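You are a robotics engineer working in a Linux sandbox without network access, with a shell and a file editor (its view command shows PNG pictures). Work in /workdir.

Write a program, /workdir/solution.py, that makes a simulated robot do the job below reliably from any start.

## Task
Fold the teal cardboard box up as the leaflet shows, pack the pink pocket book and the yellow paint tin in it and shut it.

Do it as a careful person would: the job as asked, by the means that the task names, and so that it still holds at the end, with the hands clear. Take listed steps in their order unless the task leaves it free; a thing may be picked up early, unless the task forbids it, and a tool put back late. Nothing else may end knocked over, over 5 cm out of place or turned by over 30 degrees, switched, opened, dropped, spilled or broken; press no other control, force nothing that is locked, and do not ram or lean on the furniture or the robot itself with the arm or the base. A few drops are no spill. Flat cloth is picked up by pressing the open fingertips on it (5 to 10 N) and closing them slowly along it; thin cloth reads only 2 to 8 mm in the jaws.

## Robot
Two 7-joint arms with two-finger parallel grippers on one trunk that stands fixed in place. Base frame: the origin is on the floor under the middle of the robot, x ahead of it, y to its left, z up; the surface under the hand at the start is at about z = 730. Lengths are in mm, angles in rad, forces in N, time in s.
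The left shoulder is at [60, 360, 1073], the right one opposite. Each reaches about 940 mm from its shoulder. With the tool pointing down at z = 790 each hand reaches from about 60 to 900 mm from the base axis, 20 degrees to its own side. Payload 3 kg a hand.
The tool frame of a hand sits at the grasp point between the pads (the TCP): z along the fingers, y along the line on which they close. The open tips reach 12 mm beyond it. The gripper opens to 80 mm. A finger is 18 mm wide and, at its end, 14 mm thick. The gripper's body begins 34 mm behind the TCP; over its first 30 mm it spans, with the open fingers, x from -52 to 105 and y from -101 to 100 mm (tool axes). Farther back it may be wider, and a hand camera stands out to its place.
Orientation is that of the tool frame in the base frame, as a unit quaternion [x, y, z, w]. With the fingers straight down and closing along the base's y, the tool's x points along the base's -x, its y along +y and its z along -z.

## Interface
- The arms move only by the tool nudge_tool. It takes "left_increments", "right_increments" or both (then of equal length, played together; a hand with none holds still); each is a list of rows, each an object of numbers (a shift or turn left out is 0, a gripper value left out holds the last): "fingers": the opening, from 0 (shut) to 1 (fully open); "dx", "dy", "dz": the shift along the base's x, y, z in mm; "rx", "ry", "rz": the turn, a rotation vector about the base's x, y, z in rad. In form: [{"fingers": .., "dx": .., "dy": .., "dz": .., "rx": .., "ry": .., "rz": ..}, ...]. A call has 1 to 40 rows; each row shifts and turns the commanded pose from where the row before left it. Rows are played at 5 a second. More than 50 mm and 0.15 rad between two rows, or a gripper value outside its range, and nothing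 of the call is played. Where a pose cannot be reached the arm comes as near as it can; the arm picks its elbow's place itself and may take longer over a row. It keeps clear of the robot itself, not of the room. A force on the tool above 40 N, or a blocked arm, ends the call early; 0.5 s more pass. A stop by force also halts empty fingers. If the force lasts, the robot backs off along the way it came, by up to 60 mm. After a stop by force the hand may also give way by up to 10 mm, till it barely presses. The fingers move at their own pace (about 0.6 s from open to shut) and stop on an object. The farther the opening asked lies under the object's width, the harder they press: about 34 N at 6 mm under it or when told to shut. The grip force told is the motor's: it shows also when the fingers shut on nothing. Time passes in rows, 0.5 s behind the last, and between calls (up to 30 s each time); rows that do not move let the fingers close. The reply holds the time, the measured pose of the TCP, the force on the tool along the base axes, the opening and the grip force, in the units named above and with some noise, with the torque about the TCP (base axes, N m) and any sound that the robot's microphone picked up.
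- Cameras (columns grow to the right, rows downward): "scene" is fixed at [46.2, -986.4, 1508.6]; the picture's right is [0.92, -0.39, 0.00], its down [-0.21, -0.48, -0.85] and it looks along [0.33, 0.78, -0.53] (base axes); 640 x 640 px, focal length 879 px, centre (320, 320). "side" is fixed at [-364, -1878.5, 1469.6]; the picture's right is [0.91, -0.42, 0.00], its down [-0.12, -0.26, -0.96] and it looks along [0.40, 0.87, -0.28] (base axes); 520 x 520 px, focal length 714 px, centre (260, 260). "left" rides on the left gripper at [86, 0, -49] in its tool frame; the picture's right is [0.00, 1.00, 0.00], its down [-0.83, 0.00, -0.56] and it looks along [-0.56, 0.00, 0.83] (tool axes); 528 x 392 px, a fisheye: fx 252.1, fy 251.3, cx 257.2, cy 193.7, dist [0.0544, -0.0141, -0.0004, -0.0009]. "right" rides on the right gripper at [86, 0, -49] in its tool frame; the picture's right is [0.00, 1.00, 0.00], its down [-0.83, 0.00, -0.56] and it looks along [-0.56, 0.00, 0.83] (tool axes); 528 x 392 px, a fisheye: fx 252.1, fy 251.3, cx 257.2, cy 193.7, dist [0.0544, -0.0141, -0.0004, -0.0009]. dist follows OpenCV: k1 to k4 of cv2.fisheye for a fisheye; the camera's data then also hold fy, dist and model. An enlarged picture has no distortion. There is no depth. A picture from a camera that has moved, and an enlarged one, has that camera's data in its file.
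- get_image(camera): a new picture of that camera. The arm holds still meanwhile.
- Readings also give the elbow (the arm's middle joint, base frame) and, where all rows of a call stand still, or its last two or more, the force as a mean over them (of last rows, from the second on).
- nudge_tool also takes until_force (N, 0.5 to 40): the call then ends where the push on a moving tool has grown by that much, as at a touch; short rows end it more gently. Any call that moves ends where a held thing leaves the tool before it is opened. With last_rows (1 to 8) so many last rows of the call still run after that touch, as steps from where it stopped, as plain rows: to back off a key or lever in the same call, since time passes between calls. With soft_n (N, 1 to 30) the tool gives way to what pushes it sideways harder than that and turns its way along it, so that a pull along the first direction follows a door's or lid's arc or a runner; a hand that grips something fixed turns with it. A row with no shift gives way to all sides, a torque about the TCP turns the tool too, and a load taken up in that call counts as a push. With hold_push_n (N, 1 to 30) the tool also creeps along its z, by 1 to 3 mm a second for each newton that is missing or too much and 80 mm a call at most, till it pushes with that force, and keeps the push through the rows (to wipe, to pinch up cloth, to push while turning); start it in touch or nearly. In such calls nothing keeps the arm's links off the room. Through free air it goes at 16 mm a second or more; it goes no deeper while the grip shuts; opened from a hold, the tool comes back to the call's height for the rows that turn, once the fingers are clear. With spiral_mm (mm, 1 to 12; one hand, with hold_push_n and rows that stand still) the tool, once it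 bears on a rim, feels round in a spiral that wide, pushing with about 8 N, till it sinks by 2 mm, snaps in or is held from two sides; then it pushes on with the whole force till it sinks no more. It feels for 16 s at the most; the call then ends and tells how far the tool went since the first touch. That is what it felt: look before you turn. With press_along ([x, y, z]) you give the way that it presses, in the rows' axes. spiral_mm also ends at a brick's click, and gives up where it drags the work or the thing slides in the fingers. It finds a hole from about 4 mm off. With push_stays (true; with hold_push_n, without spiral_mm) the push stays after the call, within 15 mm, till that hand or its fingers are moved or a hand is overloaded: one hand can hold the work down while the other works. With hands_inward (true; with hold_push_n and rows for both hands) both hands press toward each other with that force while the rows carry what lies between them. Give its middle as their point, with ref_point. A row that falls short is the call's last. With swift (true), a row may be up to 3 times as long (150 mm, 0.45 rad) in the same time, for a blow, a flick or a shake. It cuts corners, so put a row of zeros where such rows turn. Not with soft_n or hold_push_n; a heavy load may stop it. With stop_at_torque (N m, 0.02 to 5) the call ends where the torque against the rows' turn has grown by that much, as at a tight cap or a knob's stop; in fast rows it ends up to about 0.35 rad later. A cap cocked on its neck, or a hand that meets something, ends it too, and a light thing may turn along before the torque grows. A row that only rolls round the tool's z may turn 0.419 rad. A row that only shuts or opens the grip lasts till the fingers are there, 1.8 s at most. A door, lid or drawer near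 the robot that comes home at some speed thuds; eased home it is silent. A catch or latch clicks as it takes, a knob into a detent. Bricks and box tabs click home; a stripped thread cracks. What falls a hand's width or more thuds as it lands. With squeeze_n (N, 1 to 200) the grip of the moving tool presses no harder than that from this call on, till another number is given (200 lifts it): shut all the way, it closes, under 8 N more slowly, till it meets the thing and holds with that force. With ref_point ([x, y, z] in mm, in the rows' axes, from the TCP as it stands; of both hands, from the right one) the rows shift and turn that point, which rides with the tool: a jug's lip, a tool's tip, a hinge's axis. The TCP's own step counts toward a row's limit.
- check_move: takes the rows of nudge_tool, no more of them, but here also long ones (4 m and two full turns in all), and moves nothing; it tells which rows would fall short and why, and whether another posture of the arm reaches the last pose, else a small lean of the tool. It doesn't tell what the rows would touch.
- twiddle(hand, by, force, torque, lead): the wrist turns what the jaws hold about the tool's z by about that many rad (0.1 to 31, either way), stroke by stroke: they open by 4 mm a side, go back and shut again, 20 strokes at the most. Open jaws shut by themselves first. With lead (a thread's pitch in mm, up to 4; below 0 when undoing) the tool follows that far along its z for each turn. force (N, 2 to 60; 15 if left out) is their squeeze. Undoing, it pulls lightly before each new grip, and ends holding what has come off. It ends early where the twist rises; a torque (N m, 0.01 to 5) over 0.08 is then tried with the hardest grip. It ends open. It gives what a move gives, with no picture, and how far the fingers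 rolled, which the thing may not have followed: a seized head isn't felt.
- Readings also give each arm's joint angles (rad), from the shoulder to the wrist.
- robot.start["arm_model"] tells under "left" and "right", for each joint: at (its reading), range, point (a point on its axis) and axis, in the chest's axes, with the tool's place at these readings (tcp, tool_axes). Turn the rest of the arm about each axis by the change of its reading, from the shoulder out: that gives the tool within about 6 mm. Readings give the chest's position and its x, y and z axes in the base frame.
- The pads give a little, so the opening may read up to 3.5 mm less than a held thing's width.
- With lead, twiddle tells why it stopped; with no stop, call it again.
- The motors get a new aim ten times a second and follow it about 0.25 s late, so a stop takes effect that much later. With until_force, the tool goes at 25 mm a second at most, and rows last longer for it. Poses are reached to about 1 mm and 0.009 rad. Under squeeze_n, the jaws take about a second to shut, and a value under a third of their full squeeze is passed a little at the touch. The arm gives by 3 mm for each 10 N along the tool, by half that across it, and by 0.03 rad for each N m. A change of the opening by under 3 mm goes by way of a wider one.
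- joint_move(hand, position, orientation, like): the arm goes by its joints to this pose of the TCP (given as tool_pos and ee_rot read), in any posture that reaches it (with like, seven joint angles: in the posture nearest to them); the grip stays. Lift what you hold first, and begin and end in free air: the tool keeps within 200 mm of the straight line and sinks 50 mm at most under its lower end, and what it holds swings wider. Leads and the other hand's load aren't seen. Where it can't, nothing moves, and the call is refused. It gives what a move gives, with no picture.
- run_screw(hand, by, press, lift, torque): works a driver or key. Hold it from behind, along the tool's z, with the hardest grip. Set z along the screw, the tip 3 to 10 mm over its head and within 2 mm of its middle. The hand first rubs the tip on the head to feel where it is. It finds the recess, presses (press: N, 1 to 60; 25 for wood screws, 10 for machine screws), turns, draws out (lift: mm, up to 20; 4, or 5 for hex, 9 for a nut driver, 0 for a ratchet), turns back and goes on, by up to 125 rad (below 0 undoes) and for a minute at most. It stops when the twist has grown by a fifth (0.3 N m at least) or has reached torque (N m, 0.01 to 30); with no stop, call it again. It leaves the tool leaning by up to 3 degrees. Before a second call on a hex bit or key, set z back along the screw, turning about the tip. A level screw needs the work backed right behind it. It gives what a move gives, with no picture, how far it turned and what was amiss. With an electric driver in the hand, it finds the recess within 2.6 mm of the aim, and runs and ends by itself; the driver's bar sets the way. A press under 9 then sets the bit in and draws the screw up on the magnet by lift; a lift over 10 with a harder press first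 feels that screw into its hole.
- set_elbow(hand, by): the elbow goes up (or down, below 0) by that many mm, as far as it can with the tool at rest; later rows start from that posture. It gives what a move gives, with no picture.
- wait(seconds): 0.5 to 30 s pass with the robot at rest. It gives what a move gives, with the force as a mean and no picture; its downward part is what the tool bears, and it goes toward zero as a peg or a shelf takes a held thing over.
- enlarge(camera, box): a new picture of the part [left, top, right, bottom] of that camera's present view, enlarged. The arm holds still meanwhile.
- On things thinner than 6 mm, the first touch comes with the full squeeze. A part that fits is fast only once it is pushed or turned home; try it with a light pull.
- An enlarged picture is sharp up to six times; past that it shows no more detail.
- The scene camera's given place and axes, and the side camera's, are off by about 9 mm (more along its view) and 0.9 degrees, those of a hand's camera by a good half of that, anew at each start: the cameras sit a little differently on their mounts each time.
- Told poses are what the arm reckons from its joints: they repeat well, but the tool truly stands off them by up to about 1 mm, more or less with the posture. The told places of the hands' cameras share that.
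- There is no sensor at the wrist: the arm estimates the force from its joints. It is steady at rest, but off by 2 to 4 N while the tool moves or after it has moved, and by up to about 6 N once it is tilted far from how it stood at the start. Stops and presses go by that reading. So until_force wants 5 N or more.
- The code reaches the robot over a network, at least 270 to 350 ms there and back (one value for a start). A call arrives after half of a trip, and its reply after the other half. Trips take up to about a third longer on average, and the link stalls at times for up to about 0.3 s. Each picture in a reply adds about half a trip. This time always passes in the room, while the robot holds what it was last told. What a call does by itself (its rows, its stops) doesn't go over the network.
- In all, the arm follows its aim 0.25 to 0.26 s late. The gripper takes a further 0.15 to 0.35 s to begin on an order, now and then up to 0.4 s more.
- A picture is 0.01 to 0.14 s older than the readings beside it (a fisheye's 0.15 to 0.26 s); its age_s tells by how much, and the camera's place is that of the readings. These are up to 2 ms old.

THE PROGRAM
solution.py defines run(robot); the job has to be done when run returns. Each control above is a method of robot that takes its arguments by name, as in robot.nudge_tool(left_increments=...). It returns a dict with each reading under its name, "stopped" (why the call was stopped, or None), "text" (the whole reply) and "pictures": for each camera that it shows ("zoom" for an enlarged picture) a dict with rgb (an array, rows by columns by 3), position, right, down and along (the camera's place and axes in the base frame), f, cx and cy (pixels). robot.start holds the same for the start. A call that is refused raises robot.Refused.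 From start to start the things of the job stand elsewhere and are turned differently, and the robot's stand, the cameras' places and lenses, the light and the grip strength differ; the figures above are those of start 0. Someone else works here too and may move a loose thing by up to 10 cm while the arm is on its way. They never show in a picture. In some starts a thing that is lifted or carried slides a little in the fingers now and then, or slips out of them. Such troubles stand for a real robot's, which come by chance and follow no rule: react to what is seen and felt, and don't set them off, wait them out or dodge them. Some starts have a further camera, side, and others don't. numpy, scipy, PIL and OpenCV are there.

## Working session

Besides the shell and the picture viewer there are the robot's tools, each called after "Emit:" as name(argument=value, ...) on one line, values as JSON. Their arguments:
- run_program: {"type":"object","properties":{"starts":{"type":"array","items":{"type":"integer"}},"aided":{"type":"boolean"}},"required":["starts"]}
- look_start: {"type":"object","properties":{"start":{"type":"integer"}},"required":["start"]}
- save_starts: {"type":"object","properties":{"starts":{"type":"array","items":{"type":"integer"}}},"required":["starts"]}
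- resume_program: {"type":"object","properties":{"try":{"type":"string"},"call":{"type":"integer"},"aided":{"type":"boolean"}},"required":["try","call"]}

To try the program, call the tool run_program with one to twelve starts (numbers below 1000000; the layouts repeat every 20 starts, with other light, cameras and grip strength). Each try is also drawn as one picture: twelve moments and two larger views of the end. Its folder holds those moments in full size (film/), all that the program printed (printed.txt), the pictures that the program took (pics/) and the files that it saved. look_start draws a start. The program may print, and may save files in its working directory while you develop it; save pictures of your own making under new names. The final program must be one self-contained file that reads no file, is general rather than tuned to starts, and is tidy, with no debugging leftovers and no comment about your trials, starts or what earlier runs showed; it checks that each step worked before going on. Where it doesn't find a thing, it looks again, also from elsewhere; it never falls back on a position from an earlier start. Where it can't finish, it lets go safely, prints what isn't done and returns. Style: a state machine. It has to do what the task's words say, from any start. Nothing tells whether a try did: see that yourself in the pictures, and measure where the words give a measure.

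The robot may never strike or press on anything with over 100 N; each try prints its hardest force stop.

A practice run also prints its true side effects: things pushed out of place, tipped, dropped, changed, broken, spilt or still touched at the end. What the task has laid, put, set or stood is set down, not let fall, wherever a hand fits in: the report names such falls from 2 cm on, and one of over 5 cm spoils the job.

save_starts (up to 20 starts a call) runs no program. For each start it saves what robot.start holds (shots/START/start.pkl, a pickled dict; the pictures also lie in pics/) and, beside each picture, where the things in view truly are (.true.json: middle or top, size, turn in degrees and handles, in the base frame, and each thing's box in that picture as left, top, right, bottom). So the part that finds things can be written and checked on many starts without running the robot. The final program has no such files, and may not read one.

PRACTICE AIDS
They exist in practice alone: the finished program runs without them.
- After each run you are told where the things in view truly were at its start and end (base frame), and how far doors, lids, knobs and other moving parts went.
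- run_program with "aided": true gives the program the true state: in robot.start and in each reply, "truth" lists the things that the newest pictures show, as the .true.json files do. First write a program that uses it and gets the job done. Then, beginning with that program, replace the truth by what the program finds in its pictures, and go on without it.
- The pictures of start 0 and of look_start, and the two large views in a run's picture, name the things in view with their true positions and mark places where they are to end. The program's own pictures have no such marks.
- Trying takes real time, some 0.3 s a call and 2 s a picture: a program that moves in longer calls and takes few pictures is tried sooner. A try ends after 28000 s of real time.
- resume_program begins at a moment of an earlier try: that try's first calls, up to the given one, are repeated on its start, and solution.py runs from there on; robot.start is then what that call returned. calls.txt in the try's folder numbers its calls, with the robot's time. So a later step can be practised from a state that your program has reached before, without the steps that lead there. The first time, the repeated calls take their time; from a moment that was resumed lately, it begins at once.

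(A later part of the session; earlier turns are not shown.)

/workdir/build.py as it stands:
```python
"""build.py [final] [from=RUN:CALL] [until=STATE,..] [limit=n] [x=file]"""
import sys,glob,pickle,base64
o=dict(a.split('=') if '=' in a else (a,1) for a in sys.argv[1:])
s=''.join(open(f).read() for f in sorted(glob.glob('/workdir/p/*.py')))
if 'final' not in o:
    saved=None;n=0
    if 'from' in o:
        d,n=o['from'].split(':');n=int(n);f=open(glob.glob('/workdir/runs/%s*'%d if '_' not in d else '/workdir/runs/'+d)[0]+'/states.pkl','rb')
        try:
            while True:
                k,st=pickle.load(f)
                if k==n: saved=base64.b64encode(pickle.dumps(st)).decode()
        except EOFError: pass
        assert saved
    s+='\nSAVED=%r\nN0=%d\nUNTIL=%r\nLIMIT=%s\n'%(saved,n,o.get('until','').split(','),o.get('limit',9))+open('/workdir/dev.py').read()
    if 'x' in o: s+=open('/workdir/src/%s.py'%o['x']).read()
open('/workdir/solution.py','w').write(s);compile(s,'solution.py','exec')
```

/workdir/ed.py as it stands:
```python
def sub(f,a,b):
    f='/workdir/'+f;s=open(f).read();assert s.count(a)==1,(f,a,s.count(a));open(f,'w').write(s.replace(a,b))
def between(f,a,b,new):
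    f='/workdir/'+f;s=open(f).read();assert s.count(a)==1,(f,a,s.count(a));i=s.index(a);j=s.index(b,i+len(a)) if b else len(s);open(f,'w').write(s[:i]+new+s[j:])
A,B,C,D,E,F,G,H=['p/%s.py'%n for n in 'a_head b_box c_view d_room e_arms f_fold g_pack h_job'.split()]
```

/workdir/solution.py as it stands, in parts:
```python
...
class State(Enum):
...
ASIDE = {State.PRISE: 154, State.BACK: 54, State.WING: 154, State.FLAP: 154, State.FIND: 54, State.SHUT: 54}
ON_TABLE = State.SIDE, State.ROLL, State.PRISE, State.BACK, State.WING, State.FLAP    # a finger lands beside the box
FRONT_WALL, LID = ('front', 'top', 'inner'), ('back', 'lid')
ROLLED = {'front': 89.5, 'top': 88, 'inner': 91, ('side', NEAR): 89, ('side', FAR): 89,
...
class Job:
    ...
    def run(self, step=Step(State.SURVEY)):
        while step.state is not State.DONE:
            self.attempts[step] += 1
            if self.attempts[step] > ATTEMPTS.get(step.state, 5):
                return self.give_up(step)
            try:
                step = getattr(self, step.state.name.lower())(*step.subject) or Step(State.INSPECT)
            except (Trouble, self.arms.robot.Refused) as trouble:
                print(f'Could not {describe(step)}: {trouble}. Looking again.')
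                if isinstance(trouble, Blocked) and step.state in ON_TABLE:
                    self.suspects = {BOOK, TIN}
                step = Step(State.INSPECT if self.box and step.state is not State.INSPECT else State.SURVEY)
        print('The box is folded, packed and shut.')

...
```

Emit:
resume_program(try="097_start111", call=198, aided=true)

```text
start 111: the program ran to its end; ended at 655 s after 72 calls; force stops 0; side effects: none; picture: runs/098_start111/film.png
truly, at the start (base frame, mm): teal cardboard box middle [476.0, -94.0, 731.0], turned -7.0 degrees; pink pocket book middle [380.0, 308.0, 740.0], turned -3.0 degrees; teal cardboard box inside top [476.0, -93.0, 733.0], turned -7.0 degrees; yellow paint tin middle [417.0, 420.0, 739.0], turned 97.0 degrees; teal cardboard box back wall middle [487.0, 6.0, 731.0], turned to -0.0 degrees (shut 90.0, open 0.0); teal cardboard box right side middle [581.0, -107.0, 731.0], turned to -0.0 degrees (shut 90.0, open 0.0); teal cardboard box left side middle [371.0, -82.0, 731.0], turned to -0.0 degrees (shut 90.0, open 0.0); teal cardboard box right back ear middle [592.0, -7.0, 731.0], turned to 0.0 degrees (shut 90.0, open 0.0); teal cardboard box left back ear middle [383.0, 18.0, 731.0], turned to 0.0 degrees (shut 90.0, open 0.0); teal cardboard box front wall middle [464.0, -194.0, 731.0], turned to -0.0 degrees (shut 90.0, open 0.0); teal cardboard box lid middle [499.0, 101.0, 731.0], turned to 0.0 degrees (shut 90.0, open 0.0); teal cardboard box wall top middle [461.0, -221.0, 731.0], turned to -0.0 degrees (shut 90.0, open 0.0); teal cardboard box right front ear middle [569.0, -208.0, 731.0], turned to -0.0 degrees (shut 90.0, open 0.0); teal cardboard box left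 front ear middle [359.0, -184.0, 731.0], turned to -0.0 degrees (shut 90.0, open 0.0); teal cardboard box right lid wing middle [594.0, 93.0, 731.0], turned to 0.0 degrees (shut 90.0, open 0.0); teal cardboard box left lid wing middle [404.0, 115.0, 731.0], turned to 0.0 degrees (shut 90.0, open 0.0)
truly, at the end (base frame, mm): teal cardboard box middle [445.0, -147.0, 731.0], turned 0.0 degrees; pink pocket book middle [550.0, 316.0, 740.0], turned -3.0 degrees; teal cardboard box inside top [445.0, -145.0, 733.0], turned 0.0 degrees; yellow paint tin middle [417.0, 420.0, 739.0], turned 97.0 degrees; teal cardboard box wall top middle [446.0, -221.0, 780.0], turned to 86.4 degrees (shut 90.0, open 0.0); teal cardboard box right side middle [527.0, -146.0, 756.0], turned to 89.0 degrees (shut 90.0, open 0.0); teal cardboard box lid flap middle [443.0, 138.0, 747.0], turned to 20.8 degrees (shut 90.0, open 0.0); teal cardboard box right front ear middle [498.0, -220.0, 756.0], turned to 89.6 degrees (shut 90.0, open 0.0); teal cardboard box inner wall middle [446.0, -217.0, 756.0], turned to 92.7 degrees (shut 90.0, open 0.0); teal cardboard box right back ear middle [499.0, -71.0, 756.0], turned to 84.5 degrees (shut 90.0, open 0.0); teal cardboard box front wall middle [446.0, -224.0, 756.0], turned to 89.4 degrees (shut 90.0, open 0.0); teal cardboard box left front ear middle [393.0, -221.0, 756.0], turned to 89.6 degrees (shut 90.0, open 0.0); teal cardboard box left side middle [363.0, -148.0, 756.0], turned to 89.0 degrees (shut 90.0, open 0.0); teal cardboard box left back ear middle [389.0, -73.0, 756.0], turned to 86.5 degrees (shut 90.0, open 0.0); teal cardboard box right lid wing middle [539.0, 53.0, 736.0], turned to 0.3 degrees (shut 90.0, open 0.0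); teal cardboard box lid middle [443.0, 49.0, 736.0], turned to 0.8 degrees (shut 90.0, open 0.0)
truly, parts that move: teal cardboard box back wall turns from 90 (shut) to 0 (open) degrees: -0 at the start, -0.1 to 90.5 on the way, 1.8 at the end; teal cardboard box right side turns from 90 (shut) to 0 (open) degrees: -0 at the start, -0 to 143.8 on the way, 89 at the end; teal cardboard box left side turns from 90 (shut) to 0 (open) degrees: -0 at the start, -0 to 142.1 on the way, 89 at the end; teal cardboard box right back ear turns from 90 (shut) to 0 (open) degrees: 0 at the start, -17.1 to 90 on the way, 84.5 at the end; teal cardboard box left back ear turns from 90 (shut) to 0 (open) degrees: 0 at the start, -12.5 to 86.8 on the way, 86.5 at the end; teal cardboard box front wall turns from 90 (shut) to 0 (open) degrees: -0 at the start, -0 to 90.5 on the way, 89.4 at the end; teal cardboard box lid turns from 90 (shut) to 0 (open) degrees: 0 at the start, -0.1 to 16.8 on the way, 0.8 at the end; teal cardboard box wall top turns from 90 (shut) to 0 (open) degrees: -0 at the start, -0 to 97.9 on the way, 86.4 at the end
```

```bash
cd /workdir; grep -e '^==' -e '!!' -e '##' runs/098_start111/log.txt | grep -v INSPECT | cut -c1-200; for f in runs/0[89]*/log.txt; do tail -2 $f | grep -B1 "folded, packed" | grep seen | grep -o -e ' ba=[^ ]*' -e ' li=[^ ]*' -e ' y=[^ ]*' | tr -d '\n'; grep -c "SHUT" $f | grep -v '^0'; done | grep ba= | paste - - 
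```

```text
== 198 t=460 BACK 
!! Could not fold the back wall up: test. Looking again.
== 209 t=476 FIND ['pocket book']
== 213 t=490 SLIDE ['pocket book']
== 218 t=514 FIND ['pocket book']
== 225 t=528 FIND ['paint tin']
== 233 t=553 BACK 
== 246 t=586 OPEN 
== 259 t=624 PLACE [-1, 154]
== 270 t=654 WING [-1]
 ba=86.9 li=92.3(-1.7) y=53.91	 ba=85.4(-2.7) li=94.3 y=54.5(+3.2)1
 ba=81.8(-5.6) li=96.6(+3.2) y=-59.2(-3.9)1	 ba=80.3(-7.1) li=100.2(+6.6) y=-60.3(-4.9)1
 ba=90.0(+1.9) li=91.6(-2.2) y=55.8(-1.0)1	 ba=82.3(-5.8) li=97.5(+3.8) y=-57.0(-3.2)1
 ba=84.5(-3.6) li=97.7(+4.0) y=55.2(+3.5)1	 ba=83.9(-4.1) li=96.6(+2.8) y=-59.5(-3.9)1
 ba=84.4(-5.6) li=93.1 y=-58.4(-3.0)1	 ba=81.8(-5.7) li=95.1 y=-62.9(-4.3)1
 ba=81.4(-6.1) li=100.7(+7.0) y=-56.6(-4.0)1	 ba=88.8 li=91.8(-2.1) y=54.71
 ba=88.7 li=93.0 y=-57.4(+1.6)1	 ba=83.3(-4.2) li=97.6(+3.7) y=57.7(+3.0)1
 ba=85.5(-2.0) li=94.6 y=55.3(+2.5)1	 ba=82.5(-5.3) li=98.2(+4.3) y=-63.2(-5.5)1
 ba=83.4(-4.3) li=95.3 y=-55.9(-3.3)1	 ba=84.2(-4.1) li=94.0 y=-57.6(-3.2)1
 ba=84.0(-6.0) li=96.9(+4.2) y=-58.5(-6.3)1	 ba=80.1(-7.3) li=96.7(+3.0) y=-62.6(-5.9)1
 ba=89.7(+1.9) li=89.0(-4.9) y=-50.6(+2.4)1	 ba=81.6(-6.5) li=99.1(+5.3) y=-59.6(-5.1)1
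 ba=80.8(-6.8) li=96.6(+2.6) y=-56.3(-4.1)1	 ba=81.1(-6.7) li=94.8 y=-58.6(-3.6)1
 ba=85.7(-1.8) li=92.1(-1.8) y=55.1(+2.7)1	 ba=90.4(+3.0) li=92.8 y=-53.5(+1.9)1
 ba=88.3 li=90.2(-3.8) y=54.31	 ba=84.5(-3.2) li=93.1 y=55.9(+3.3)1
 ba=84.9(-2.6) li=93.1 y=-57.2(-2.9)1	 ba=84.0(-3.9) li=94.6 y=64.4(+3.7)1
 ba=89.9(+2.4) li=92.4 y=-52.0(+2.3)1	 ba=90.3(+2.5) li=92.5 y=-52.5(+2.2)1
 ba=86.0(-4.0) li=90.8(-1.9) y=-63.5(-4.1)1	 ba=89.4(+1.6) li=90.5(-3.4) y=-56.6(+0.7)1
 ba=88.5 li=90.3(-2.8) y=-53.1(+1.0)3	
```

```bash
cd /workdir; python3 - <<'E'
from ed import *
sub(H,"""ON_TABLE = State.SIDE, State.ROLL, State.PRISE, State.BACK, State.WING, State.FLAP    # a finger lands beside the box
""","""BESIDE_BOX = State.SIDE, State.ROLL, State.PRISE, State.BACK, State.WING, State.FLAP    # a finger lands on the table
""")
sub(H,"in ON_TABLE","in BESIDE_BOX")
E
python3 build.py final; awk 'length>120' solution.py | wc -l; python3 -m pyflakes solution.py 2>&1 | head; grep -n -i -e truth -e "open(" -e pickle solution.py; cp solution.py bak/solution099.py; cp -r p bak/p099; md5sum solution.py; wc -l solution.py
```

```text
0
python3.13: No module named pyflakes
1389:    def open(self):
f76329c50ca479379fee40aac858c00e  solution.py
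1531 solution.py
```

Emit:
run_program(starts=[3011,3012,3014,3004,3005,3017,3001,3018,3019,3000])

```text
start 3011: the program ran to its end; ended at 940 s after 365 calls; force stops 0; side effects: none; picture: runs/099_start3011/film.png
truly, at the start (base frame, mm): teal cardboard box middle [476.0, -94.0, 731.0], turned -7.0 degrees; pink pocket book middle [380.0, 308.0, 740.0], turned -3.0 degrees; teal cardboard box inside top [476.0, -93.0, 733.0], turned -7.0 degrees; yellow paint tin middle [417.0, 420.0, 739.0], turned 97.0 degrees; box leaflet middle [785.0, 35.0, 863.0], turned -80.0 degrees; teal cardboard box lid flap middle [509.0, 191.0, 731.0], turned to 0.0 degrees (shut 90.0, open 0.0); teal cardboard box right back ear middle [592.0, -7.0, 731.0], turned to 0.0 degrees (shut 90.0, open 0.0); teal cardboard box right side middle [581.0, -107.0, 731.0], turned to -0.0 degrees (shut 90.0, open 0.0); teal cardboard box right lid wing middle [594.0, 93.0, 731.0], turned to 0.0 degrees (shut 90.0, open 0.0); teal cardboard box left lid wing middle [404.0, 115.0, 731.0], turned to 0.0 degrees (shut 90.0, open 0.0); teal cardboard box back wall middle [487.0, 6.0, 731.0], turned to -0.0 degrees (shut 90.0, open 0.0); teal cardboard box lid middle [499.0, 101.0, 731.0], turned to 0.0 degrees (shut 90.0, open 0.0); teal cardboard box right front ear middle [569.0, -208.0, 731.0], turned to -0.0 degrees (shut 90.0, open 0.0); brown sample album middle [679.0, -412.0, 1096.0], turned -90.0 degrees; teal cardboard box front wall middle [464.0, -194.0, 731.0], turned to -0.0 degrees (shut 90.0, open 0.0); teal cardboard box left back ear middle [383.0, 18.0, 731.0], turned to 0.0 degrees (shut 90.0, open 0.0)
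truly, at the end (base frame, mm): teal cardboard box middle [447.0, -61.0, 731.0], turned -1.0 degrees; pink pocket book middle [448.0, -91.0, 743.0], turned -1.0 degrees; teal cardboard box inside top [447.0, -59.0, 733.0], turned -1.0 degrees; yellow paint tin middle [448.0, -18.0, 742.0], turned -1.0 degrees; teal cardboard box wall top middle [446.0, -134.0, 780.0], turned to 88.2 degrees (shut 90.0, open 0.0); teal cardboard box right front ear middle [499.0, -135.0, 756.0], turned to 89.6 degrees (shut 90.0, open 0.0); teal cardboard box front wall middle [446.0, -137.0, 756.0], turned to 89.4 degrees (shut 90.0, open 0.0); teal cardboard box inner wall middle [446.0, -130.0, 756.0], turned to 90.9 degrees (shut 90.0, open 0.0); teal cardboard box lid flap middle [446.0, -126.0, 756.0], turned to 85.9 degrees (shut 90.0, open 0.0); teal cardboard box lid middle [447.0, -54.0, 777.0], turned to 93.9 degrees (shut 90.0, open 0.0); teal cardboard box right lid wing middle [523.0, -57.0, 759.0], turned to 93.6 degrees (shut 90.0, open 0.0); teal cardboard box right side middle [529.0, -62.0, 756.0], turned to 89.5 degrees (shut 90.0, open 0.0); teal cardboard box left front ear middle [394.0, -133.0, 756.0], turned to 89.6 degrees (shut 90.0, open 0.0); teal cardboard box right back ear middle [503.0, 12.0, 756.0], turned to 89.4 degrees (shut 90.0, open 0.0); teal cardboard box back wall middle [448.0, 17.0, 756.0], turned to 87.7 degrees (shut 90.0, open 0.0); teal cardboard box left lid wing middle [371.0, -55.0, 759.0], turned to 92.0 degrees (shut 90.0, open 0.0)
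truly, parts that move: teal cardboard box lid flap turns from 90 (shut) to 0 (open) degrees: 0 at the start, 0 to 132 on the way, 85.9 at the end; teal cardboard box right back ear turns from 90 (shut) to 0 (open) degrees: 0 at the start, -14.4 to 90 on the way, 89.4 at the end; teal cardboard box right side turns from 90 (shut) to 0 (open) degrees: -0 at the start, -0 to 143 on the way, 89.5 at the end; teal cardboard box right lid wing turns from 90 (shut) to 0 (open) degrees: 0 at the start, 0 to 158.6 on the way, 93.6 at the end; teal cardboard box left lid wing turns from 90 (shut) to 0 (open) degrees: 0 at the start, 0 to 158.8 on the way, 92 at the end; teal cardboard box back wall turns from 90 (shut) to 0 (open) degrees: -0 at the start, -0.5 to 90.5 on the way, 87.7 at the end; teal cardboard box lid turns from 90 (shut) to 0 (open) degrees: 0 at the start, -0.1 to 93.9 on the way, 93.9 at the end; teal cardboard box right front ear turns from 90 (shut) to 0 (open) degrees: -0 at the start, -14.1 to 90.8 on the way, 89.6 at the end
The box is folded, packed and shut.

start 3012: the program ran to its end; ended at 1097 s after 446 calls; force stops 0; side effects: none; picture: runs/099_start3012/film.png
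truly, at the start (base frame, mm): teal cardboard box middle [368.0, -9.0, 731.0], turned -19.0 degrees; pink pocket book middle [385.0, 350.0, 740.0], turned 110.0 degrees; teal cardboard box inside top [369.0, -8.0, 733.0], turned -19.0 degrees; yellow paint tin middle [609.0, 325.0, 739.0], turned -107.0 degrees; box leaflet middle [667.0, -14.0, 863.0], turned -95.0 degrees; teal cardboard box lid flap middle [463.0, 262.0, 731.0], turned to 0.0 degrees (shut 90.0, open 0.0); teal cardboard box right back ear middle [501.0, 51.0, 731.0], turned to 0.0 degrees (shut 90.0, open 0.0); teal cardboard box left lid wing middle [344.0, 210.0, 731.0], turned to 0.0 degrees (shut 90.0, open 0.0); teal cardboard box lid middle [433.0, 176.0, 731.0], turned to 0.0 degrees (shut 90.0, open 0.0); teal cardboard box right lid wing middle [524.0, 148.0, 731.0], turned to 0.0 degrees (shut 90.0, open 0.0); teal cardboard box right side middle [468.0, -44.0, 731.0], turned to -0.0 degrees (shut 90.0, open 0.0); teal cardboard box back wall middle [402.0, 86.0, 731.0], turned to -0.0 degrees (shut 90.0, open 0.0); teal cardboard box right front ear middle [434.0, -141.0, 731.0], turned to -0.0 degrees (shut 90.0, open 0.0); teal cardboard box left back ear middle [302.0, 120.0, 731.0], turned to 0.0 degrees (shut 90.0, open 0.0); brown sample album middle [629.0, -412.0, 1096.0], turned -90.0 degrees
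truly, at the end (base frame, mm): teal cardboard box middle [361.0, -57.0, 731.0], turned 0.0 degrees; pink pocket book middle [361.0, -85.0, 743.0], turned -180.0 degrees; teal cardboard box inside top [361.0, -55.0, 733.0], turned 0.0 degrees; yellow paint tin middle [359.0, -11.0, 742.0], turned -179.0 degrees; teal cardboard box right front ear middle [413.0, -130.0, 756.0], turned to 89.6 degrees (shut 90.0, open 0.0); teal cardboard box wall top middle [361.0, -130.0, 780.0], turned to 89.6 degrees (shut 90.0, open 0.0); teal cardboard box right side middle [443.0, -57.0, 756.0], turned to 89.5 degrees (shut 90.0, open 0.0); teal cardboard box right lid wing middle [437.0, -52.0, 759.0], turned to 94.0 degrees (shut 90.0, open 0.0); teal cardboard box front wall middle [361.0, -134.0, 756.0], turned to 89.4 degrees (shut 90.0, open 0.0); teal cardboard box inner wall middle [361.0, -126.0, 756.0], turned to 89.6 degrees (shut 90.0, open 0.0); teal cardboard box lid flap middle [361.0, -122.0, 756.0], turned to 85.9 degrees (shut 90.0, open 0.0); teal cardboard box lid middle [361.0, -50.0, 777.0], turned to 93.8 degrees (shut 90.0, open 0.0); teal cardboard box right back ear middle [415.0, 17.0, 756.0], turned to 89.4 degrees (shut 90.0, open 0.0); box leaflet middle [667.0, -14.0, 863.0], turned -95.0 degrees; teal cardboard box left front ear middle [308.0, -130.0, 756.0], turned to 89.6 degrees (shut 90.0, open 0.0); teal cardboard box back wall middle [361.0, 21.0, 756.0], turned to 87.9 degrees (shut 90.0, open 0.0)
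truly, parts that move: teal cardboard box lid flap turns from 90 (shut) to 0 (open) degrees: 0 at the start, 0 to 131.6 on the way, 85.9 at the end; teal cardboard box right back ear turns from 90 (shut) to 0 (open) degrees: 0 at the start, -17.5 to 90.2 on the way, 89.4 at the end; teal cardboard box left lid wing turns from 90 (shut) to 0 (open) degrees: 0 at the start, 0 to 159.1 on the way, 91.5 at the end; teal cardboard box lid turns from 90 (shut) to 0 (open) degrees: 0 at the start, -0.1 to 93.8 on the way, 93.8 at the end; teal cardboard box right lid wing turns from 90 (shut) to 0 (open) degrees: 0 at the start, 0 to 159.4 on the way, 94 at the end; teal cardboard box right side turns from 90 (shut) to 0 (open) degrees: -0 at the start, -0 to 144 on the way, 89.5 at the end; teal cardboard box back wall turns from 90 (shut) to 0 (open) degrees: -0 at the start, -1.5 to 90.5 on the way, 87.9 at the end; teal cardboard box right front ear turns from 90 (shut) to 0 (open) degrees: -0 at the start, -17.1 to 92.5 on the way, 89.6 at the end
The box is folded, packed and shut.

start 3014: the program ran to its end; ended at 1075 s after 424 calls; force stops 0; side effects: none; picture: runs/099_start3014/film.png
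truly, at the start (base frame, mm): teal cardboard box middle [379.0, -26.0, 731.0], turned 4.0 degrees; pink pocket book middle [283.0, 337.0, 740.0], turned 177.0 degrees; teal cardboard box inside top [379.0, -24.0, 733.0], turned 4.0 degrees; yellow paint tin middle [506.0, 461.0, 739.0], turned 80.0 degrees; box leaflet middle [657.0, 141.0, 863.0], turned -76.0 degrees; teal cardboard box right side middle [485.0, -19.0, 731.0], turned to -0.0 degrees (shut 90.0, open 0.0); teal cardboard box right back ear middle [478.0, 81.0, 731.0], turned to 0.0 degrees (shut 90.0, open 0.0); teal cardboard box right front ear middle [491.0, -121.0, 731.0], turned to -0.0 degrees (shut 90.0, open 0.0); teal cardboard box right lid wing middle [462.0, 179.0, 731.0], turned to 0.0 degrees (shut 90.0, open 0.0); teal cardboard box lid flap middle [361.0, 261.0, 731.0], turned to 0.0 degrees (shut 90.0, open 0.0); teal cardboard box back wall middle [373.0, 75.0, 731.0], turned to -0.0 degrees (shut 90.0, open 0.0); teal cardboard box front wall middle [386.0, -126.0, 731.0], turned to -0.0 degrees (shut 90.0, open 0.0); teal cardboard box lid middle [367.0, 170.0, 731.0], turned to 0.0 degrees (shut 90.0, open 0.0); teal cardboard box wall top middle [387.0, -153.0, 731.0], turned to -0.0 degrees (shut 90.0, open 0.0); teal cardboard box inner wall middle [389.0, -180.0, 731.0], turned to 0.0 degrees (shut 90.0, open 0.0); teal cardboard box left side middle [274.0, -32.0, 731.0], turned to -0.0 degrees (shut 90.0, open 0.0)
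truly, at the end (base frame, mm): teal cardboard box middle [353.0, -55.0, 731.0], turned 0.0 degrees; pink pocket book middle [353.0, -82.0, 743.0], turned 180.0 degrees; teal cardboard box inside top [353.0, -53.0, 733.0], turned 0.0 degrees; yellow paint tin middle [355.0, -10.0, 742.0], turned 0.0 degrees; box leaflet middle [657.0, 141.0, 863.0], turned -76.0 degrees; teal cardboard box right front ear middle [405.0, -129.0, 756.0], turned to 89.6 degrees (shut 90.0, open 0.0); teal cardboard box wall top middle [353.0, -129.0, 780.0], turned to 86.4 degrees (shut 90.0, open 0.0); teal cardboard box right side middle [435.0, -56.0, 756.0], turned to 89.5 degrees (shut 90.0, open 0.0); teal cardboard box right lid wing middle [429.0, -51.0, 760.0], turned to 93.5 degrees (shut 90.0, open 0.0); teal cardboard box front wall middle [353.0, -132.0, 756.0], turned to 89.4 degrees (shut 90.0, open 0.0); teal cardboard box lid flap middle [353.0, -120.0, 757.0], turned to 86.0 degrees (shut 90.0, open 0.0); teal cardboard box inner wall middle [353.0, -125.0, 756.0], turned to 92.8 degrees (shut 90.0, open 0.0); teal cardboard box lid middle [353.0, -48.0, 778.0], turned to 93.7 degrees (shut 90.0, open 0.0); teal cardboard box right back ear middle [408.0, 18.0, 756.0], turned to 89.4 degrees (shut 90.0, open 0.0); teal cardboard box back wall middle [354.0, 23.0, 756.0], turned to 87.4 degrees (shut 90.0, open 0.0); teal cardboard box left front ear middle [300.0, -128.0, 756.0], turned to 89.6 degrees (shut 90.0, open 0.0)
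truly, parts that move: teal cardboard box right side turns from 90 (shut) to 0 (open) degrees: -0 at the start, -0 to 144.5 on the way, 89.5 at the end; teal cardboard box right back ear turns from 90 (shut) to 0 (open) degrees: 0 at the start, -18.9 to 90.1 on the way, 89.4 at the end; teal cardboard box right front ear turns from 90 (shut) to 0 (open) degrees: -0 at the start, -18.5 to 91.3 on the way, 89.6 at the end; teal cardboard box right lid wing turns from 90 (shut) to 0 (open) degrees: 0 at the start, 0 to 158.5 on the way, 93.5 at the end; teal cardboard box lid flap turns from 90 (shut) to 0 (open) degrees: 0 at the start, 0 to 132.4 on the way, 86 at the end; teal cardboard box back wall turns from 90 (shut) to 0 (open) degrees: -0 at the start, -0.2 to 90.5 on the way, 87.4 at the end; teal cardboard box front wall turns from 90 (shut) to 0 (open) degrees: -0 at the start, -0.1 to 90.5 on the way, 89.4 at the end; teal cardboard box lid turns from 90 (shut) to 0 (open) degrees: 0 at the start, -0.1 to 93.8 on the way, 93.7 at the end
Could not fold a side wall up: the box seems to have moved. Looking again.
The box is folded, packed and shut.

start 3004: the program ran to its end; ended at 912 s after 371 calls; force stops 0; side effects: none; picture: runs/099_start3004/film.png
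truly, at the start (base frame, mm): teal cardboard box middle [544.0, -13.0, 731.0], turned 39.0 degrees; pink pocket book middle [524.0, 367.0, 740.0], turned -94.0 degrees; teal cardboard box inside top [543.0, -12.0, 733.0], turned 39.0 degrees; yellow paint tin middle [712.0, 424.0, 739.0], turned 138.0 degrees; teal cardboard box left side middle [462.0, -81.0, 731.0], turned to 0.0 degrees (shut 90.0, open 0.0); teal cardboard box left back ear middle [399.0, -3.0, 731.0], turned to 0.0 degrees (shut 90.0, open 0.0); teal cardboard box left front ear middle [527.0, -160.0, 731.0], turned to -0.0 degrees (shut 90.0, open 0.0); teal cardboard box right lid wing middle [491.0, 201.0, 731.0], turned to 0.0 degrees (shut 90.0, open 0.0); teal cardboard box back wall middle [480.0, 64.0, 731.0], turned to -0.0 degrees (shut 90.0, open 0.0); teal cardboard box front wall middle [608.0, -91.0, 731.0], turned to -0.0 degrees (shut 90.0, open 0.0); teal cardboard box wall top middle [625.0, -112.0, 731.0], turned to -0.0 degrees (shut 90.0, open 0.0); teal cardboard box inner wall middle [642.0, -133.0, 731.0], turned to 0.0 degrees (shut 90.0, open 0.0); teal cardboard box right side middle [625.0, 54.0, 731.0], turned to -0.0 degrees (shut 90.0, open 0.0); teal cardboard box lid flap middle [361.0, 208.0, 731.0], turned to 0.0 degrees (shut 90.0, open 0.0); teal cardboard box left lid wing middle [343.0, 80.0, 731.0], turned to 0.0 degrees (shut 90.0, open 0.0); teal cardboard box right back ear middle [561.0, 131.0, 731.0], turned to 0.0 degrees (shut 90.0, open 0.0)
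truly, at the end (base frame, mm): teal cardboard box middle [490.0, -53.0, 731.0], turned -1.0 degrees; pink pocket book middle [497.0, -83.0, 743.0], turned 179.0 degrees; teal cardboard box inside top [490.0, -51.0, 733.0], turned -1.0 degrees; yellow paint tin middle [492.0, -8.0, 742.0], turned 179.0 degrees; teal cardboard box wall top middle [488.0, -126.0, 780.0], turned to 84.4 degrees (shut 90.0, open 0.0); teal cardboard box lid flap middle [488.0, -118.0, 757.0], turned to 86.1 degrees (shut 90.0, open 0.0); teal cardboard box front wall middle [488.0, -130.0, 756.0], turned to 89.4 degrees (shut 90.0, open 0.0); teal cardboard box inner wall middle [488.0, -123.0, 756.0], turned to 94.7 degrees (shut 90.0, open 0.0); teal cardboard box lid middle [490.0, -46.0, 778.0], turned to 93.6 degrees (shut 90.0, open 0.0); teal cardboard box right front ear middle [541.0, -127.0, 756.0], turned to 89.6 degrees (shut 90.0, open 0.0); teal cardboard box left front ear middle [436.0, -125.0, 756.0], turned to 89.6 degrees (shut 90.0, open 0.0); teal cardboard box right lid wing middle [566.0, -50.0, 760.0], turned to 92.9 degrees (shut 90.0, open 0.0); teal cardboard box left lid wing middle [413.0, -47.0, 760.0], turned to 91.9 degrees (shut 90.0, open 0.0); teal cardboard box back wall middle [491.0, 25.0, 756.0], turned to 87.4 degrees (shut 90.0, open 0.0); teal cardboard box right side middle [571.0, -54.0, 756.0], turned to 89.5 degrees (shut 90.0, open 0.0); teal cardboard box left side middle [408.0, -51.0, 756.0], turned to 89.5 degrees (shut 90.0, open 0.0)
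truly, parts that move: teal cardboard box left side turns from 90 (shut) to 0 (open) degrees: 0 at the start, 0 to 143.5 on the way, 89.5 at the end; teal cardboard box left back ear turns from 90 (shut) to 0 (open) degrees: 0 at the start, -16.3 to 90.1 on the way, 89.4 at the end; teal cardboard box left front ear turns from 90 (shut) to 0 (open) degrees: -0 at the start, -15.8 to 90.5 on the way, 89.6 at the end; teal cardboard box right lid wing turns from 90 (shut) to 0 (open) degrees: 0 at the start, 0 to 157.6 on the way, 92.9 at the end; teal cardboard box back wall turns from 90 (shut) to 0 (open) degrees: -0 at the start, -0.8 to 90.6 on the way, 87.4 at the end; teal cardboard box front wall turns from 90 (shut) to 0 (open) degrees: -0 at the start, -0 to 90.5 on the way, 89.4 at the end; teal cardboard box wall top turns from 90 (shut) to 0 (open) degrees: -0 at the start, -0 to 97.9 on the way, 84.4 at the end; teal cardboard box inner wall turns from 90 (shut) to 0 (open) degrees: 0 at the start, -0.7 to 109.6 on the way, 94.7 at the end
The box is folded, packed and shut.

start 3005: the program ran to its end; ended at 944 s after 378 calls; force stops 0; side effects: none; picture: runs/099_start3005/film.png
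truly, at the start (base frame, mm): teal cardboard box middle [523.0, -18.0, 731.0], turned 24.0 degrees; pink pocket book middle [474.0, 348.0, 740.0], turned -152.0 degrees; teal cardboard box inside top [522.0, -16.0, 733.0], turned 24.0 degrees; yellow paint tin middle [503.0, 467.0, 739.0], turned -58.0 degrees; teal cardboard box front wall middle [564.0, -110.0, 731.0], turned to -0.0 degrees (shut 90.0, open 0.0); teal cardboard box wall top middle [575.0, -135.0, 731.0], turned to -0.0 degrees (shut 90.0, open 0.0); teal cardboard box inner wall middle [585.0, -160.0, 731.0], turned to 0.0 degrees (shut 90.0, open 0.0); teal cardboard box left front ear middle [468.0, -154.0, 731.0], turned to -0.0 degrees (shut 90.0, open 0.0); brown sample album middle [679.0, -412.0, 1096.0], turned -90.0 degrees; teal cardboard box right front ear middle [661.0, -69.0, 731.0], turned to -0.0 degrees (shut 90.0, open 0.0); teal cardboard box left side middle [426.0, -60.0, 731.0], turned to -0.0 degrees (shut 90.0, open 0.0); teal cardboard box lid flap middle [408.0, 245.0, 731.0], turned to 0.0 degrees (shut 90.0, open 0.0); teal cardboard box right side middle [620.0, 25.0, 731.0], turned to -0.0 degrees (shut 90.0, open 0.0); black sample album middle [677.0, -453.0, 1083.0], turned -90.0 degrees; teal cardboard box back wall middle [483.0, 75.0, 731.0], turned to -0.0 degrees (shut 90.0, open 0.0); teal cardboard box lid middle [444.0, 162.0, 731.0], turned to 0.0 degrees (shut 90.0, open 0.0)
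truly, at the end (base frame, mm): teal cardboard box middle [463.0, -55.0, 731.0], turned 1.0 degrees; teal cardboard box inside top [463.0, -53.0, 733.0], turned 1.0 degrees; yellow paint tin middle [463.0, -9.0, 742.0], turned 1.0 degrees; teal cardboard box wall top middle [464.0, -128.0, 780.0], turned to 86.5 degrees (shut 90.0, open 0.0); teal cardboard box lid flap middle [464.0, -120.0, 758.0], turned to 86.3 degrees (shut 90.0, open 0.0); teal cardboard box front wall middle [464.0, -131.0, 756.0], turned to 89.4 degrees (shut 90.0, open 0.0); teal cardboard box inner wall middle [464.0, -124.0, 756.0], turned to 92.6 degrees (shut 90.0, open 0.0); teal cardboard box right front ear middle [516.0, -127.0, 756.0], turned to 89.6 degrees (shut 90.0, open 0.0); teal cardboard box lid middle [463.0, -48.0, 778.0], turned to 93.4 degrees (shut 90.0, open 0.0); teal cardboard box left front ear middle [412.0, -129.0, 756.0], turned to 89.6 degrees (shut 90.0, open 0.0); teal cardboard box right lid wing middle [539.0, -49.0, 760.0], turned to 93.7 degrees (shut 90.0, open 0.0); teal cardboard box right side middle [545.0, -53.0, 756.0], turned to 89.5 degrees (shut 90.0, open 0.0); teal cardboard box back wall middle [462.0, 23.0, 756.0], turned to 87.4 degrees (shut 90.0, open 0.0); teal cardboard box right back ear middle [517.0, 20.0, 756.0], turned to 89.4 degrees (shut 90.0, open 0.0); teal cardboard box left lid wing middle [386.0, -51.0, 760.0], turned to 91.7 degrees (shut 90.0, open 0.0); teal cardboard box left side middle [381.0, -56.0, 756.0], turned to 89.5 degrees (shut 90.0, open 0.0)
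truly, parts that move: teal cardboard box front wall turns from 90 (shut) to 0 (open) degrees: -0 at the start, -0 to 90.5 on the way, 89.4 at the end; teal cardboard box wall top turns from 90 (shut) to 0 (open) degrees: -0 at the start, -0 to 98.2 on the way, 86.5 at the end; teal cardboard box inner wall turns from 90 (shut) to 0 (open) degrees: 0 at the start, -0.2 to 107.2 on the way, 92.6 at the end; teal cardboard box left front ear turns from 90 (shut) to 0 (open) degrees: -0 at the start, -15 to 92 on the way, 89.6 at the end; teal cardboard box right front ear turns from 90 (shut) to 0 (open) degrees: -0 at the start, -19.8 to 92.1 on the way, 89.6 at the end; teal cardboard box left side turns from 90 (shut) to 0 (open) degrees: -0 at the start, -0 to 143.4 on the way, 89.5 at the end; teal cardboard box lid flap turns from 90 (shut) to 0 (open) degrees: 0 at the start, 0 to 133.3 on the way, 86.3 at the end; teal cardboard box right side turns from 90 (shut) to 0 (open) degrees: -0 at the start, -0 to 145 on the way, 89.5 at the end
The box is folded, packed and shut.

start 3017: the program ran to its end; ended at 912 s after 383 calls; force stops 0; side effects: none; picture: runs/099_start3017/film.png
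truly, at the start (base frame, mm): teal cardboard box middle [579.0, -40.0, 731.0], turned 24.0 degrees; pink pocket book middle [538.0, 355.0, 740.0], turned -80.0 degrees; teal cardboard box inside top [578.0, -38.0, 733.0], turned 24.0 degrees; yellow paint tin middle [667.0, 391.0, 739.0], turned -125.0 degrees; teal cardboard box left side middle [483.0, -83.0, 731.0], turned to 0.0 degrees (shut 90.0, open 0.0); teal cardboard box left back ear middle [442.0, 8.0, 731.0], turned to 0.0 degrees (shut 90.0, open 0.0); teal cardboard box back wall middle [537.0, 52.0, 731.0], turned to -0.0 degrees (shut 90.0, open 0.0); teal cardboard box left front ear middle [525.0, -177.0, 731.0], turned to -0.0 degrees (shut 90.0, open 0.0); teal cardboard box front wall middle [620.0, -132.0, 731.0], turned to -0.0 degrees (shut 90.0, open 0.0); teal cardboard box left lid wing middle [410.0, 102.0, 731.0], turned to 0.0 degrees (shut 90.0, open 0.0); teal cardboard box wall top middle [632.0, -157.0, 731.0], turned to -0.0 degrees (shut 90.0, open 0.0); teal cardboard box lid flap middle [461.0, 222.0, 731.0], turned to 0.0 degrees (shut 90.0, open 0.0); teal cardboard box lid middle [498.0, 139.0, 731.0], turned to -0.0 degrees (shut 90.0, open 0.0); teal cardboard box right side middle [675.0, 3.0, 731.0], turned to -0.0 degrees (shut 90.0, open 0.0); teal cardboard box inner wall middle [643.0, -181.0, 731.0], turned to -0.0 degrees (shut 90.0, open 0.0); teal cardboard box right back ear middle [634.0, 95.0, 731.0], turned to 0.0 degrees (shut 90.0, open 0.0)
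truly, at the end (base frame, mm): teal cardboard box middle [563.0, -54.0, 731.0], turned 0.0 degrees; pink pocket book middle [565.0, -83.0, 743.0], turned -180.0 degrees; teal cardboard box inside top [563.0, -53.0, 733.0], turned 0.0 degrees; yellow paint tin middle [564.0, -9.0, 742.0], turned -180.0 degrees; teal cardboard box wall top middle [562.0, -128.0, 780.0], turned to 85.9 degrees (shut 90.0, open 0.0); teal cardboard box front wall middle [562.0, -131.0, 756.0], turned to 89.4 degrees (shut 90.0, open 0.0); teal cardboard box inner wall middle [562.0, -124.0, 756.0], turned to 93.2 degrees (shut 90.0, open 0.0); teal cardboard box lid flap middle [562.0, -120.0, 755.0], turned to 86.0 degrees (shut 90.0, open 0.0); teal cardboard box left front ear middle [510.0, -128.0, 756.0], turned to 89.6 degrees (shut 90.0, open 0.0); teal cardboard box lid middle [563.0, -48.0, 777.0], turned to 93.8 degrees (shut 90.0, open 0.0); teal cardboard box right front ear middle [615.0, -128.0, 756.0], turned to 89.6 degrees (shut 90.0, open 0.0); teal cardboard box left lid wing middle [486.0, -50.0, 759.0], turned to 91.8 degrees (shut 90.0, open 0.0); teal cardboard box right lid wing middle [639.0, -50.0, 759.0], turned to 92.2 degrees (shut 90.0, open 0.0); teal cardboard box left side middle [481.0, -54.0, 756.0], turned to 89.5 degrees (shut 90.0, open 0.0); teal cardboard box back wall middle [563.0, 23.0, 756.0], turned to 88.0 degrees (shut 90.0, open 0.0); teal cardboard box right side middle [644.0, -54.0, 756.0], turned to 89.5 degrees (shut 90.0, open 0.0)
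truly, parts that move: teal cardboard box left side turns from 90 (shut) to 0 (open) degrees: 0 at the start, 0 to 142.8 on the way, 89.5 at the end; teal cardboard box left back ear turns from 90 (shut) to 0 (open) degrees: 0 at the start, -14 to 90.1 on the way, 89.4 at the end; teal cardboard box back wall turns from 90 (shut) to 0 (open) degrees: -0 at the start, -0.7 to 90.6 on the way, 88 at the end; teal cardboard box left front ear turns from 90 (shut) to 0 (open) degrees: -0 at the start, -13.7 to 90.6 on the way, 89.6 at the end; teal cardboard box front wall turns from 90 (shut) to 0 (open) degrees: -0 at the start, -0 to 90.5 on the way, 89.4 at the end; teal cardboard box left lid wing turns from 90 (shut) to 0 (open) degrees: 0 at the start, 0 to 157.3 on the way, 91.8 at the end; teal cardboard box wall top turns from 90 (shut) to 0 (open) degrees: -0 at the start, -0 to 98 on the way, 85.9 at the end; teal cardboard box lid flap turns from 90 (shut) to 0 (open) degrees: 0 at the start, 0 to 132.2 on the way, 86 at the end
The box is folded, packed and shut.

start 3001: the program ran to its end; ended at 943 s after 380 calls; force stops 0; side effects: none; picture: runs/099_start3001/film.png
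truly, at the start (base frame, mm): teal cardboard box middle [443.0, -55.0, 731.0], turned 10.0 degrees; pink pocket book middle [558.0, 314.0, 740.0], turned -97.0 degrees; teal cardboard box inside top [443.0, -53.0, 733.0], turned 10.0 degrees; yellow paint tin middle [429.0, 437.0, 739.0], turned -118.0 degrees; teal cardboard box right side middle [547.0, -36.0, 731.0], turned to -0.0 degrees (shut 90.0, open 0.0); box leaflet middle [827.0, 147.0, 863.0], turned -101.0 degrees; teal cardboard box right front ear middle [565.0, -137.0, 731.0], turned to -0.0 degrees (shut 90.0, open 0.0); teal cardboard box right back ear middle [529.0, 63.0, 731.0], turned to 0.0 degrees (shut 90.0, open 0.0); teal cardboard box front wall middle [461.0, -154.0, 731.0], turned to -0.0 degrees (shut 90.0, open 0.0); teal cardboard box wall top middle [466.0, -181.0, 731.0], turned to -0.0 degrees (shut 90.0, open 0.0); teal cardboard box right lid wing middle [502.0, 158.0, 731.0], turned to 0.0 degrees (shut 90.0, open 0.0); teal cardboard box back wall middle [425.0, 45.0, 731.0], turned to -0.0 degrees (shut 90.0, open 0.0); teal cardboard box inner wall middle [470.0, -207.0, 731.0], turned to 0.0 degrees (shut 90.0, open 0.0); teal cardboard box lid flap middle [393.0, 228.0, 731.0], turned to 0.0 degrees (shut 90.0, open 0.0); brown sample album middle [679.0, -412.0, 1096.0], turned -90.0 degrees; teal cardboard box lid middle [409.0, 139.0, 731.0], turned to 0.0 degrees (shut 90.0, open 0.0)
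truly, at the end (base frame, mm): teal cardboard box middle [462.0, -53.0, 731.0], turned 1.0 degrees; pink pocket book middle [464.0, -84.0, 743.0], turned -179.0 degrees; teal cardboard box inside top [462.0, -52.0, 733.0], turned 1.0 degrees; yellow paint tin middle [464.0, -10.0, 742.0], turned -179.0 degrees; teal cardboard box wall top middle [463.0, -127.0, 780.0], turned to 85.3 degrees (shut 90.0, open 0.0); teal cardboard box right front ear middle [515.0, -126.0, 756.0], turned to 89.6 degrees (shut 90.0, open 0.0); teal cardboard box front wall middle [463.0, -130.0, 756.0], turned to 89.4 degrees (shut 90.0, open 0.0); teal cardboard box inner wall middle [463.0, -123.0, 756.0], turned to 93.8 degrees (shut 90.0, open 0.0); teal cardboard box lid flap middle [463.0, -119.0, 757.0], turned to 86.0 degrees (shut 90.0, open 0.0); teal cardboard box lid middle [462.0, -46.0, 778.0], turned to 93.7 degrees (shut 90.0, open 0.0); teal cardboard box left front ear middle [411.0, -127.0, 756.0], turned to 89.6 degrees (shut 90.0, open 0.0); teal cardboard box right lid wing middle [538.0, -48.0, 760.0], turned to 93.0 degrees (shut 90.0, open 0.0); teal cardboard box right side middle [544.0, -52.0, 756.0], turned to 89.5 degrees (shut 90.0, open 0.0); teal cardboard box back wall middle [461.0, 24.0, 756.0], turned to 87.5 degrees (shut 90.0, open 0.0); teal cardboard box right back ear middle [516.0, 21.0, 756.0], turned to 89.4 degrees (shut 90.0, open 0.0); teal cardboard box left lid wing middle [386.0, -50.0, 760.0], turned to 91.8 degrees (shut 90.0, open 0.0)
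truly, parts that move: teal cardboard box right side turns from 90 (shut) to 0 (open) degrees: -0 at the start, -0 to 145 on the way, 89.5 at the end; teal cardboard box right front ear turns from 90 (shut) to 0 (open) degrees: -0 at the start, -19.6 to 90.7 on the way, 89.6 at the end; teal cardboard box right back ear turns from 90 (shut) to 0 (open) degrees: 0 at the start, -20 to 90 on the way, 89.4 at the end; teal cardboard box front wall turns from 90 (shut) to 0 (open) degrees: -0 at the start, -0 to 90.5 on the way, 89.4 at the end; teal cardboard box wall top turns from 90 (shut) to 0 (open) degrees: -0 at the start, -0 to 97.8 on the way, 85.3 at the end; teal cardboard box right lid wing turns from 90 (shut) to 0 (open) degrees: 0 at the start, 0 to 157.7 on the way, 93 at the end; teal cardboard box back wall turns from 90 (shut) to 0 (open) degrees: -0 at the start, -0.3 to 90.5 on the way, 87.5 at the end; teal cardboard box inner wall turns from 90 (shut) to 0 (open) degrees: 0 at the start, 0 to 108.9 on the way, 93.8 at the end
The box is folded, packed and shut.

start 3018: the program ran to its end; ended at 908 s after 370 calls; force stops 1, the hardest at 40 N; side effects: none; picture: runs/099_start3018/film.png
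truly, at the start (base frame, mm): teal cardboard box middle [411.0, -1.0, 731.0], turned 20.0 degrees; pink pocket book middle [339.0, 469.0, 740.0], turned -156.0 degrees; teal cardboard box inside top [410.0, 0.0, 733.0], turned 20.0 degrees; yellow paint tin middle [547.0, 434.0, 739.0], turned 108.0 degrees; teal cardboard box front wall middle [445.0, -96.0, 731.0], turned to -0.0 degrees (shut 90.0, open 0.0); teal cardboard box wall top middle [454.0, -122.0, 731.0], turned to -0.0 degrees (shut 90.0, open 0.0); teal cardboard box left side middle [311.0, -37.0, 731.0], turned to 0.0 degrees (shut 90.0, open 0.0); teal cardboard box left front ear middle [346.0, -133.0, 731.0], turned to -0.0 degrees (shut 90.0, open 0.0); teal cardboard box inner wall middle [463.0, -148.0, 731.0], turned to 0.0 degrees (shut 90.0, open 0.0); teal cardboard box right side middle [511.0, 34.0, 731.0], turned to -0.0 degrees (shut 90.0, open 0.0); teal cardboard box back wall middle [377.0, 94.0, 731.0], turned to -0.0 degrees (shut 90.0, open 0.0); teal cardboard box right front ear middle [545.0, -63.0, 731.0], turned to -0.0 degrees (shut 90.0, open 0.0); teal cardboard box lid flap middle [315.0, 269.0, 731.0], turned to 0.0 degrees (shut 90.0, open 0.0); teal cardboard box left back ear middle [278.0, 58.0, 731.0], turned to 0.0 degrees (shut 90.0, open 0.0); teal cardboard box right lid wing middle [434.0, 218.0, 731.0], turned to 0.0 degrees (shut 90.0, open 0.0); teal cardboard box right back ear middle [477.0, 128.0, 731.0], turned to 0.0 degrees (shut 90.0, open 0.0)
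truly, at the end (base frame, mm): teal cardboard box middle [367.0, -55.0, 731.0], turned -2.0 degrees; pink pocket book middle [368.0, -82.0, 743.0], turned 179.0 degrees; teal cardboard box inside top [367.0, -53.0, 733.0], turned -2.0 degrees; yellow paint tin middle [369.0, -9.0, 742.0], turned 179.0 degrees; teal cardboard box right front ear middle [417.0, -130.0, 756.0], turned to 89.6 degrees (shut 90.0, open 0.0); teal cardboard box wall top middle [364.0, -128.0, 780.0], turned to 87.9 degrees (shut 90.0, open 0.0); teal cardboard box right side middle [448.0, -57.0, 756.0], turned to 89.5 degrees (shut 90.0, open 0.0); teal cardboard box right lid wing middle [443.0, -53.0, 759.0], turned to 93.3 degrees (shut 90.0, open 0.0); teal cardboard box front wall middle [364.0, -132.0, 756.0], turned to 89.4 degrees (shut 90.0, open 0.0); teal cardboard box inner wall middle [365.0, -125.0, 756.0], turned to 91.3 degrees (shut 90.0, open 0.0); teal cardboard box lid flap middle [365.0, -120.0, 756.0], turned to 85.8 degrees (shut 90.0, open 0.0); teal cardboard box lid middle [367.0, -48.0, 778.0], turned to 93.9 degrees (shut 90.0, open 0.0); teal cardboard box right back ear middle [423.0, 17.0, 756.0], turned to 89.4 degrees (shut 90.0, open 0.0); teal cardboard box back wall middle [369.0, 23.0, 756.0], turned to 87.7 degrees (shut 90.0, open 0.0); teal cardboard box left front ear middle [312.0, -127.0, 756.0], turned to 89.6 degrees (shut 90.0, open 0.0); box leaflet middle [712.0, 35.0, 863.0], turned -82.0 degrees
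truly, parts that move: teal cardboard box front wall turns from 90 (shut) to 0 (open) degrees: -0 at the start, -0 to 90.5 on the way, 89.4 at the end; teal cardboard box wall top turns from 90 (shut) to 0 (open) degrees: -0 at the start, -0 to 97.5 on the way, 87.9 at the end; teal cardboard box left side turns from 90 (shut) to 0 (open) degrees: 0 at the start, 0 to 141.8 on the way, 89.5 at the end; teal cardboard box left front ear turns from 90 (shut) to 0 (open) degrees: -0 at the start, -11.7 to 90.8 on the way, 89.6 at the end; teal cardboard box inner wall turns from 90 (shut) to 0 (open) degrees: 0 at the start, -0.3 to 102 on the way, 91.3 at the end; teal cardboard box right side turns from 90 (shut) to 0 (open) degrees: -0 at the start, -0 to 145.2 on the way, 89.5 at the end; teal cardboard box back wall turns from 90 (shut) to 0 (open) degrees: -0 at the start, -0.1 to 90.5 on the way, 87.7 at the end; teal cardboard box right front ear turns from 90 (shut) to 0 (open) degrees: -0 at the start, -20.3 to 90.8 on the way, 89.6 at the end
The box is folded, packed and shut.

start 3019: the program ran to its end; ended at 1065 s after 424 calls; force stops 0; side effects: none; picture: runs/099_start3019/film.png
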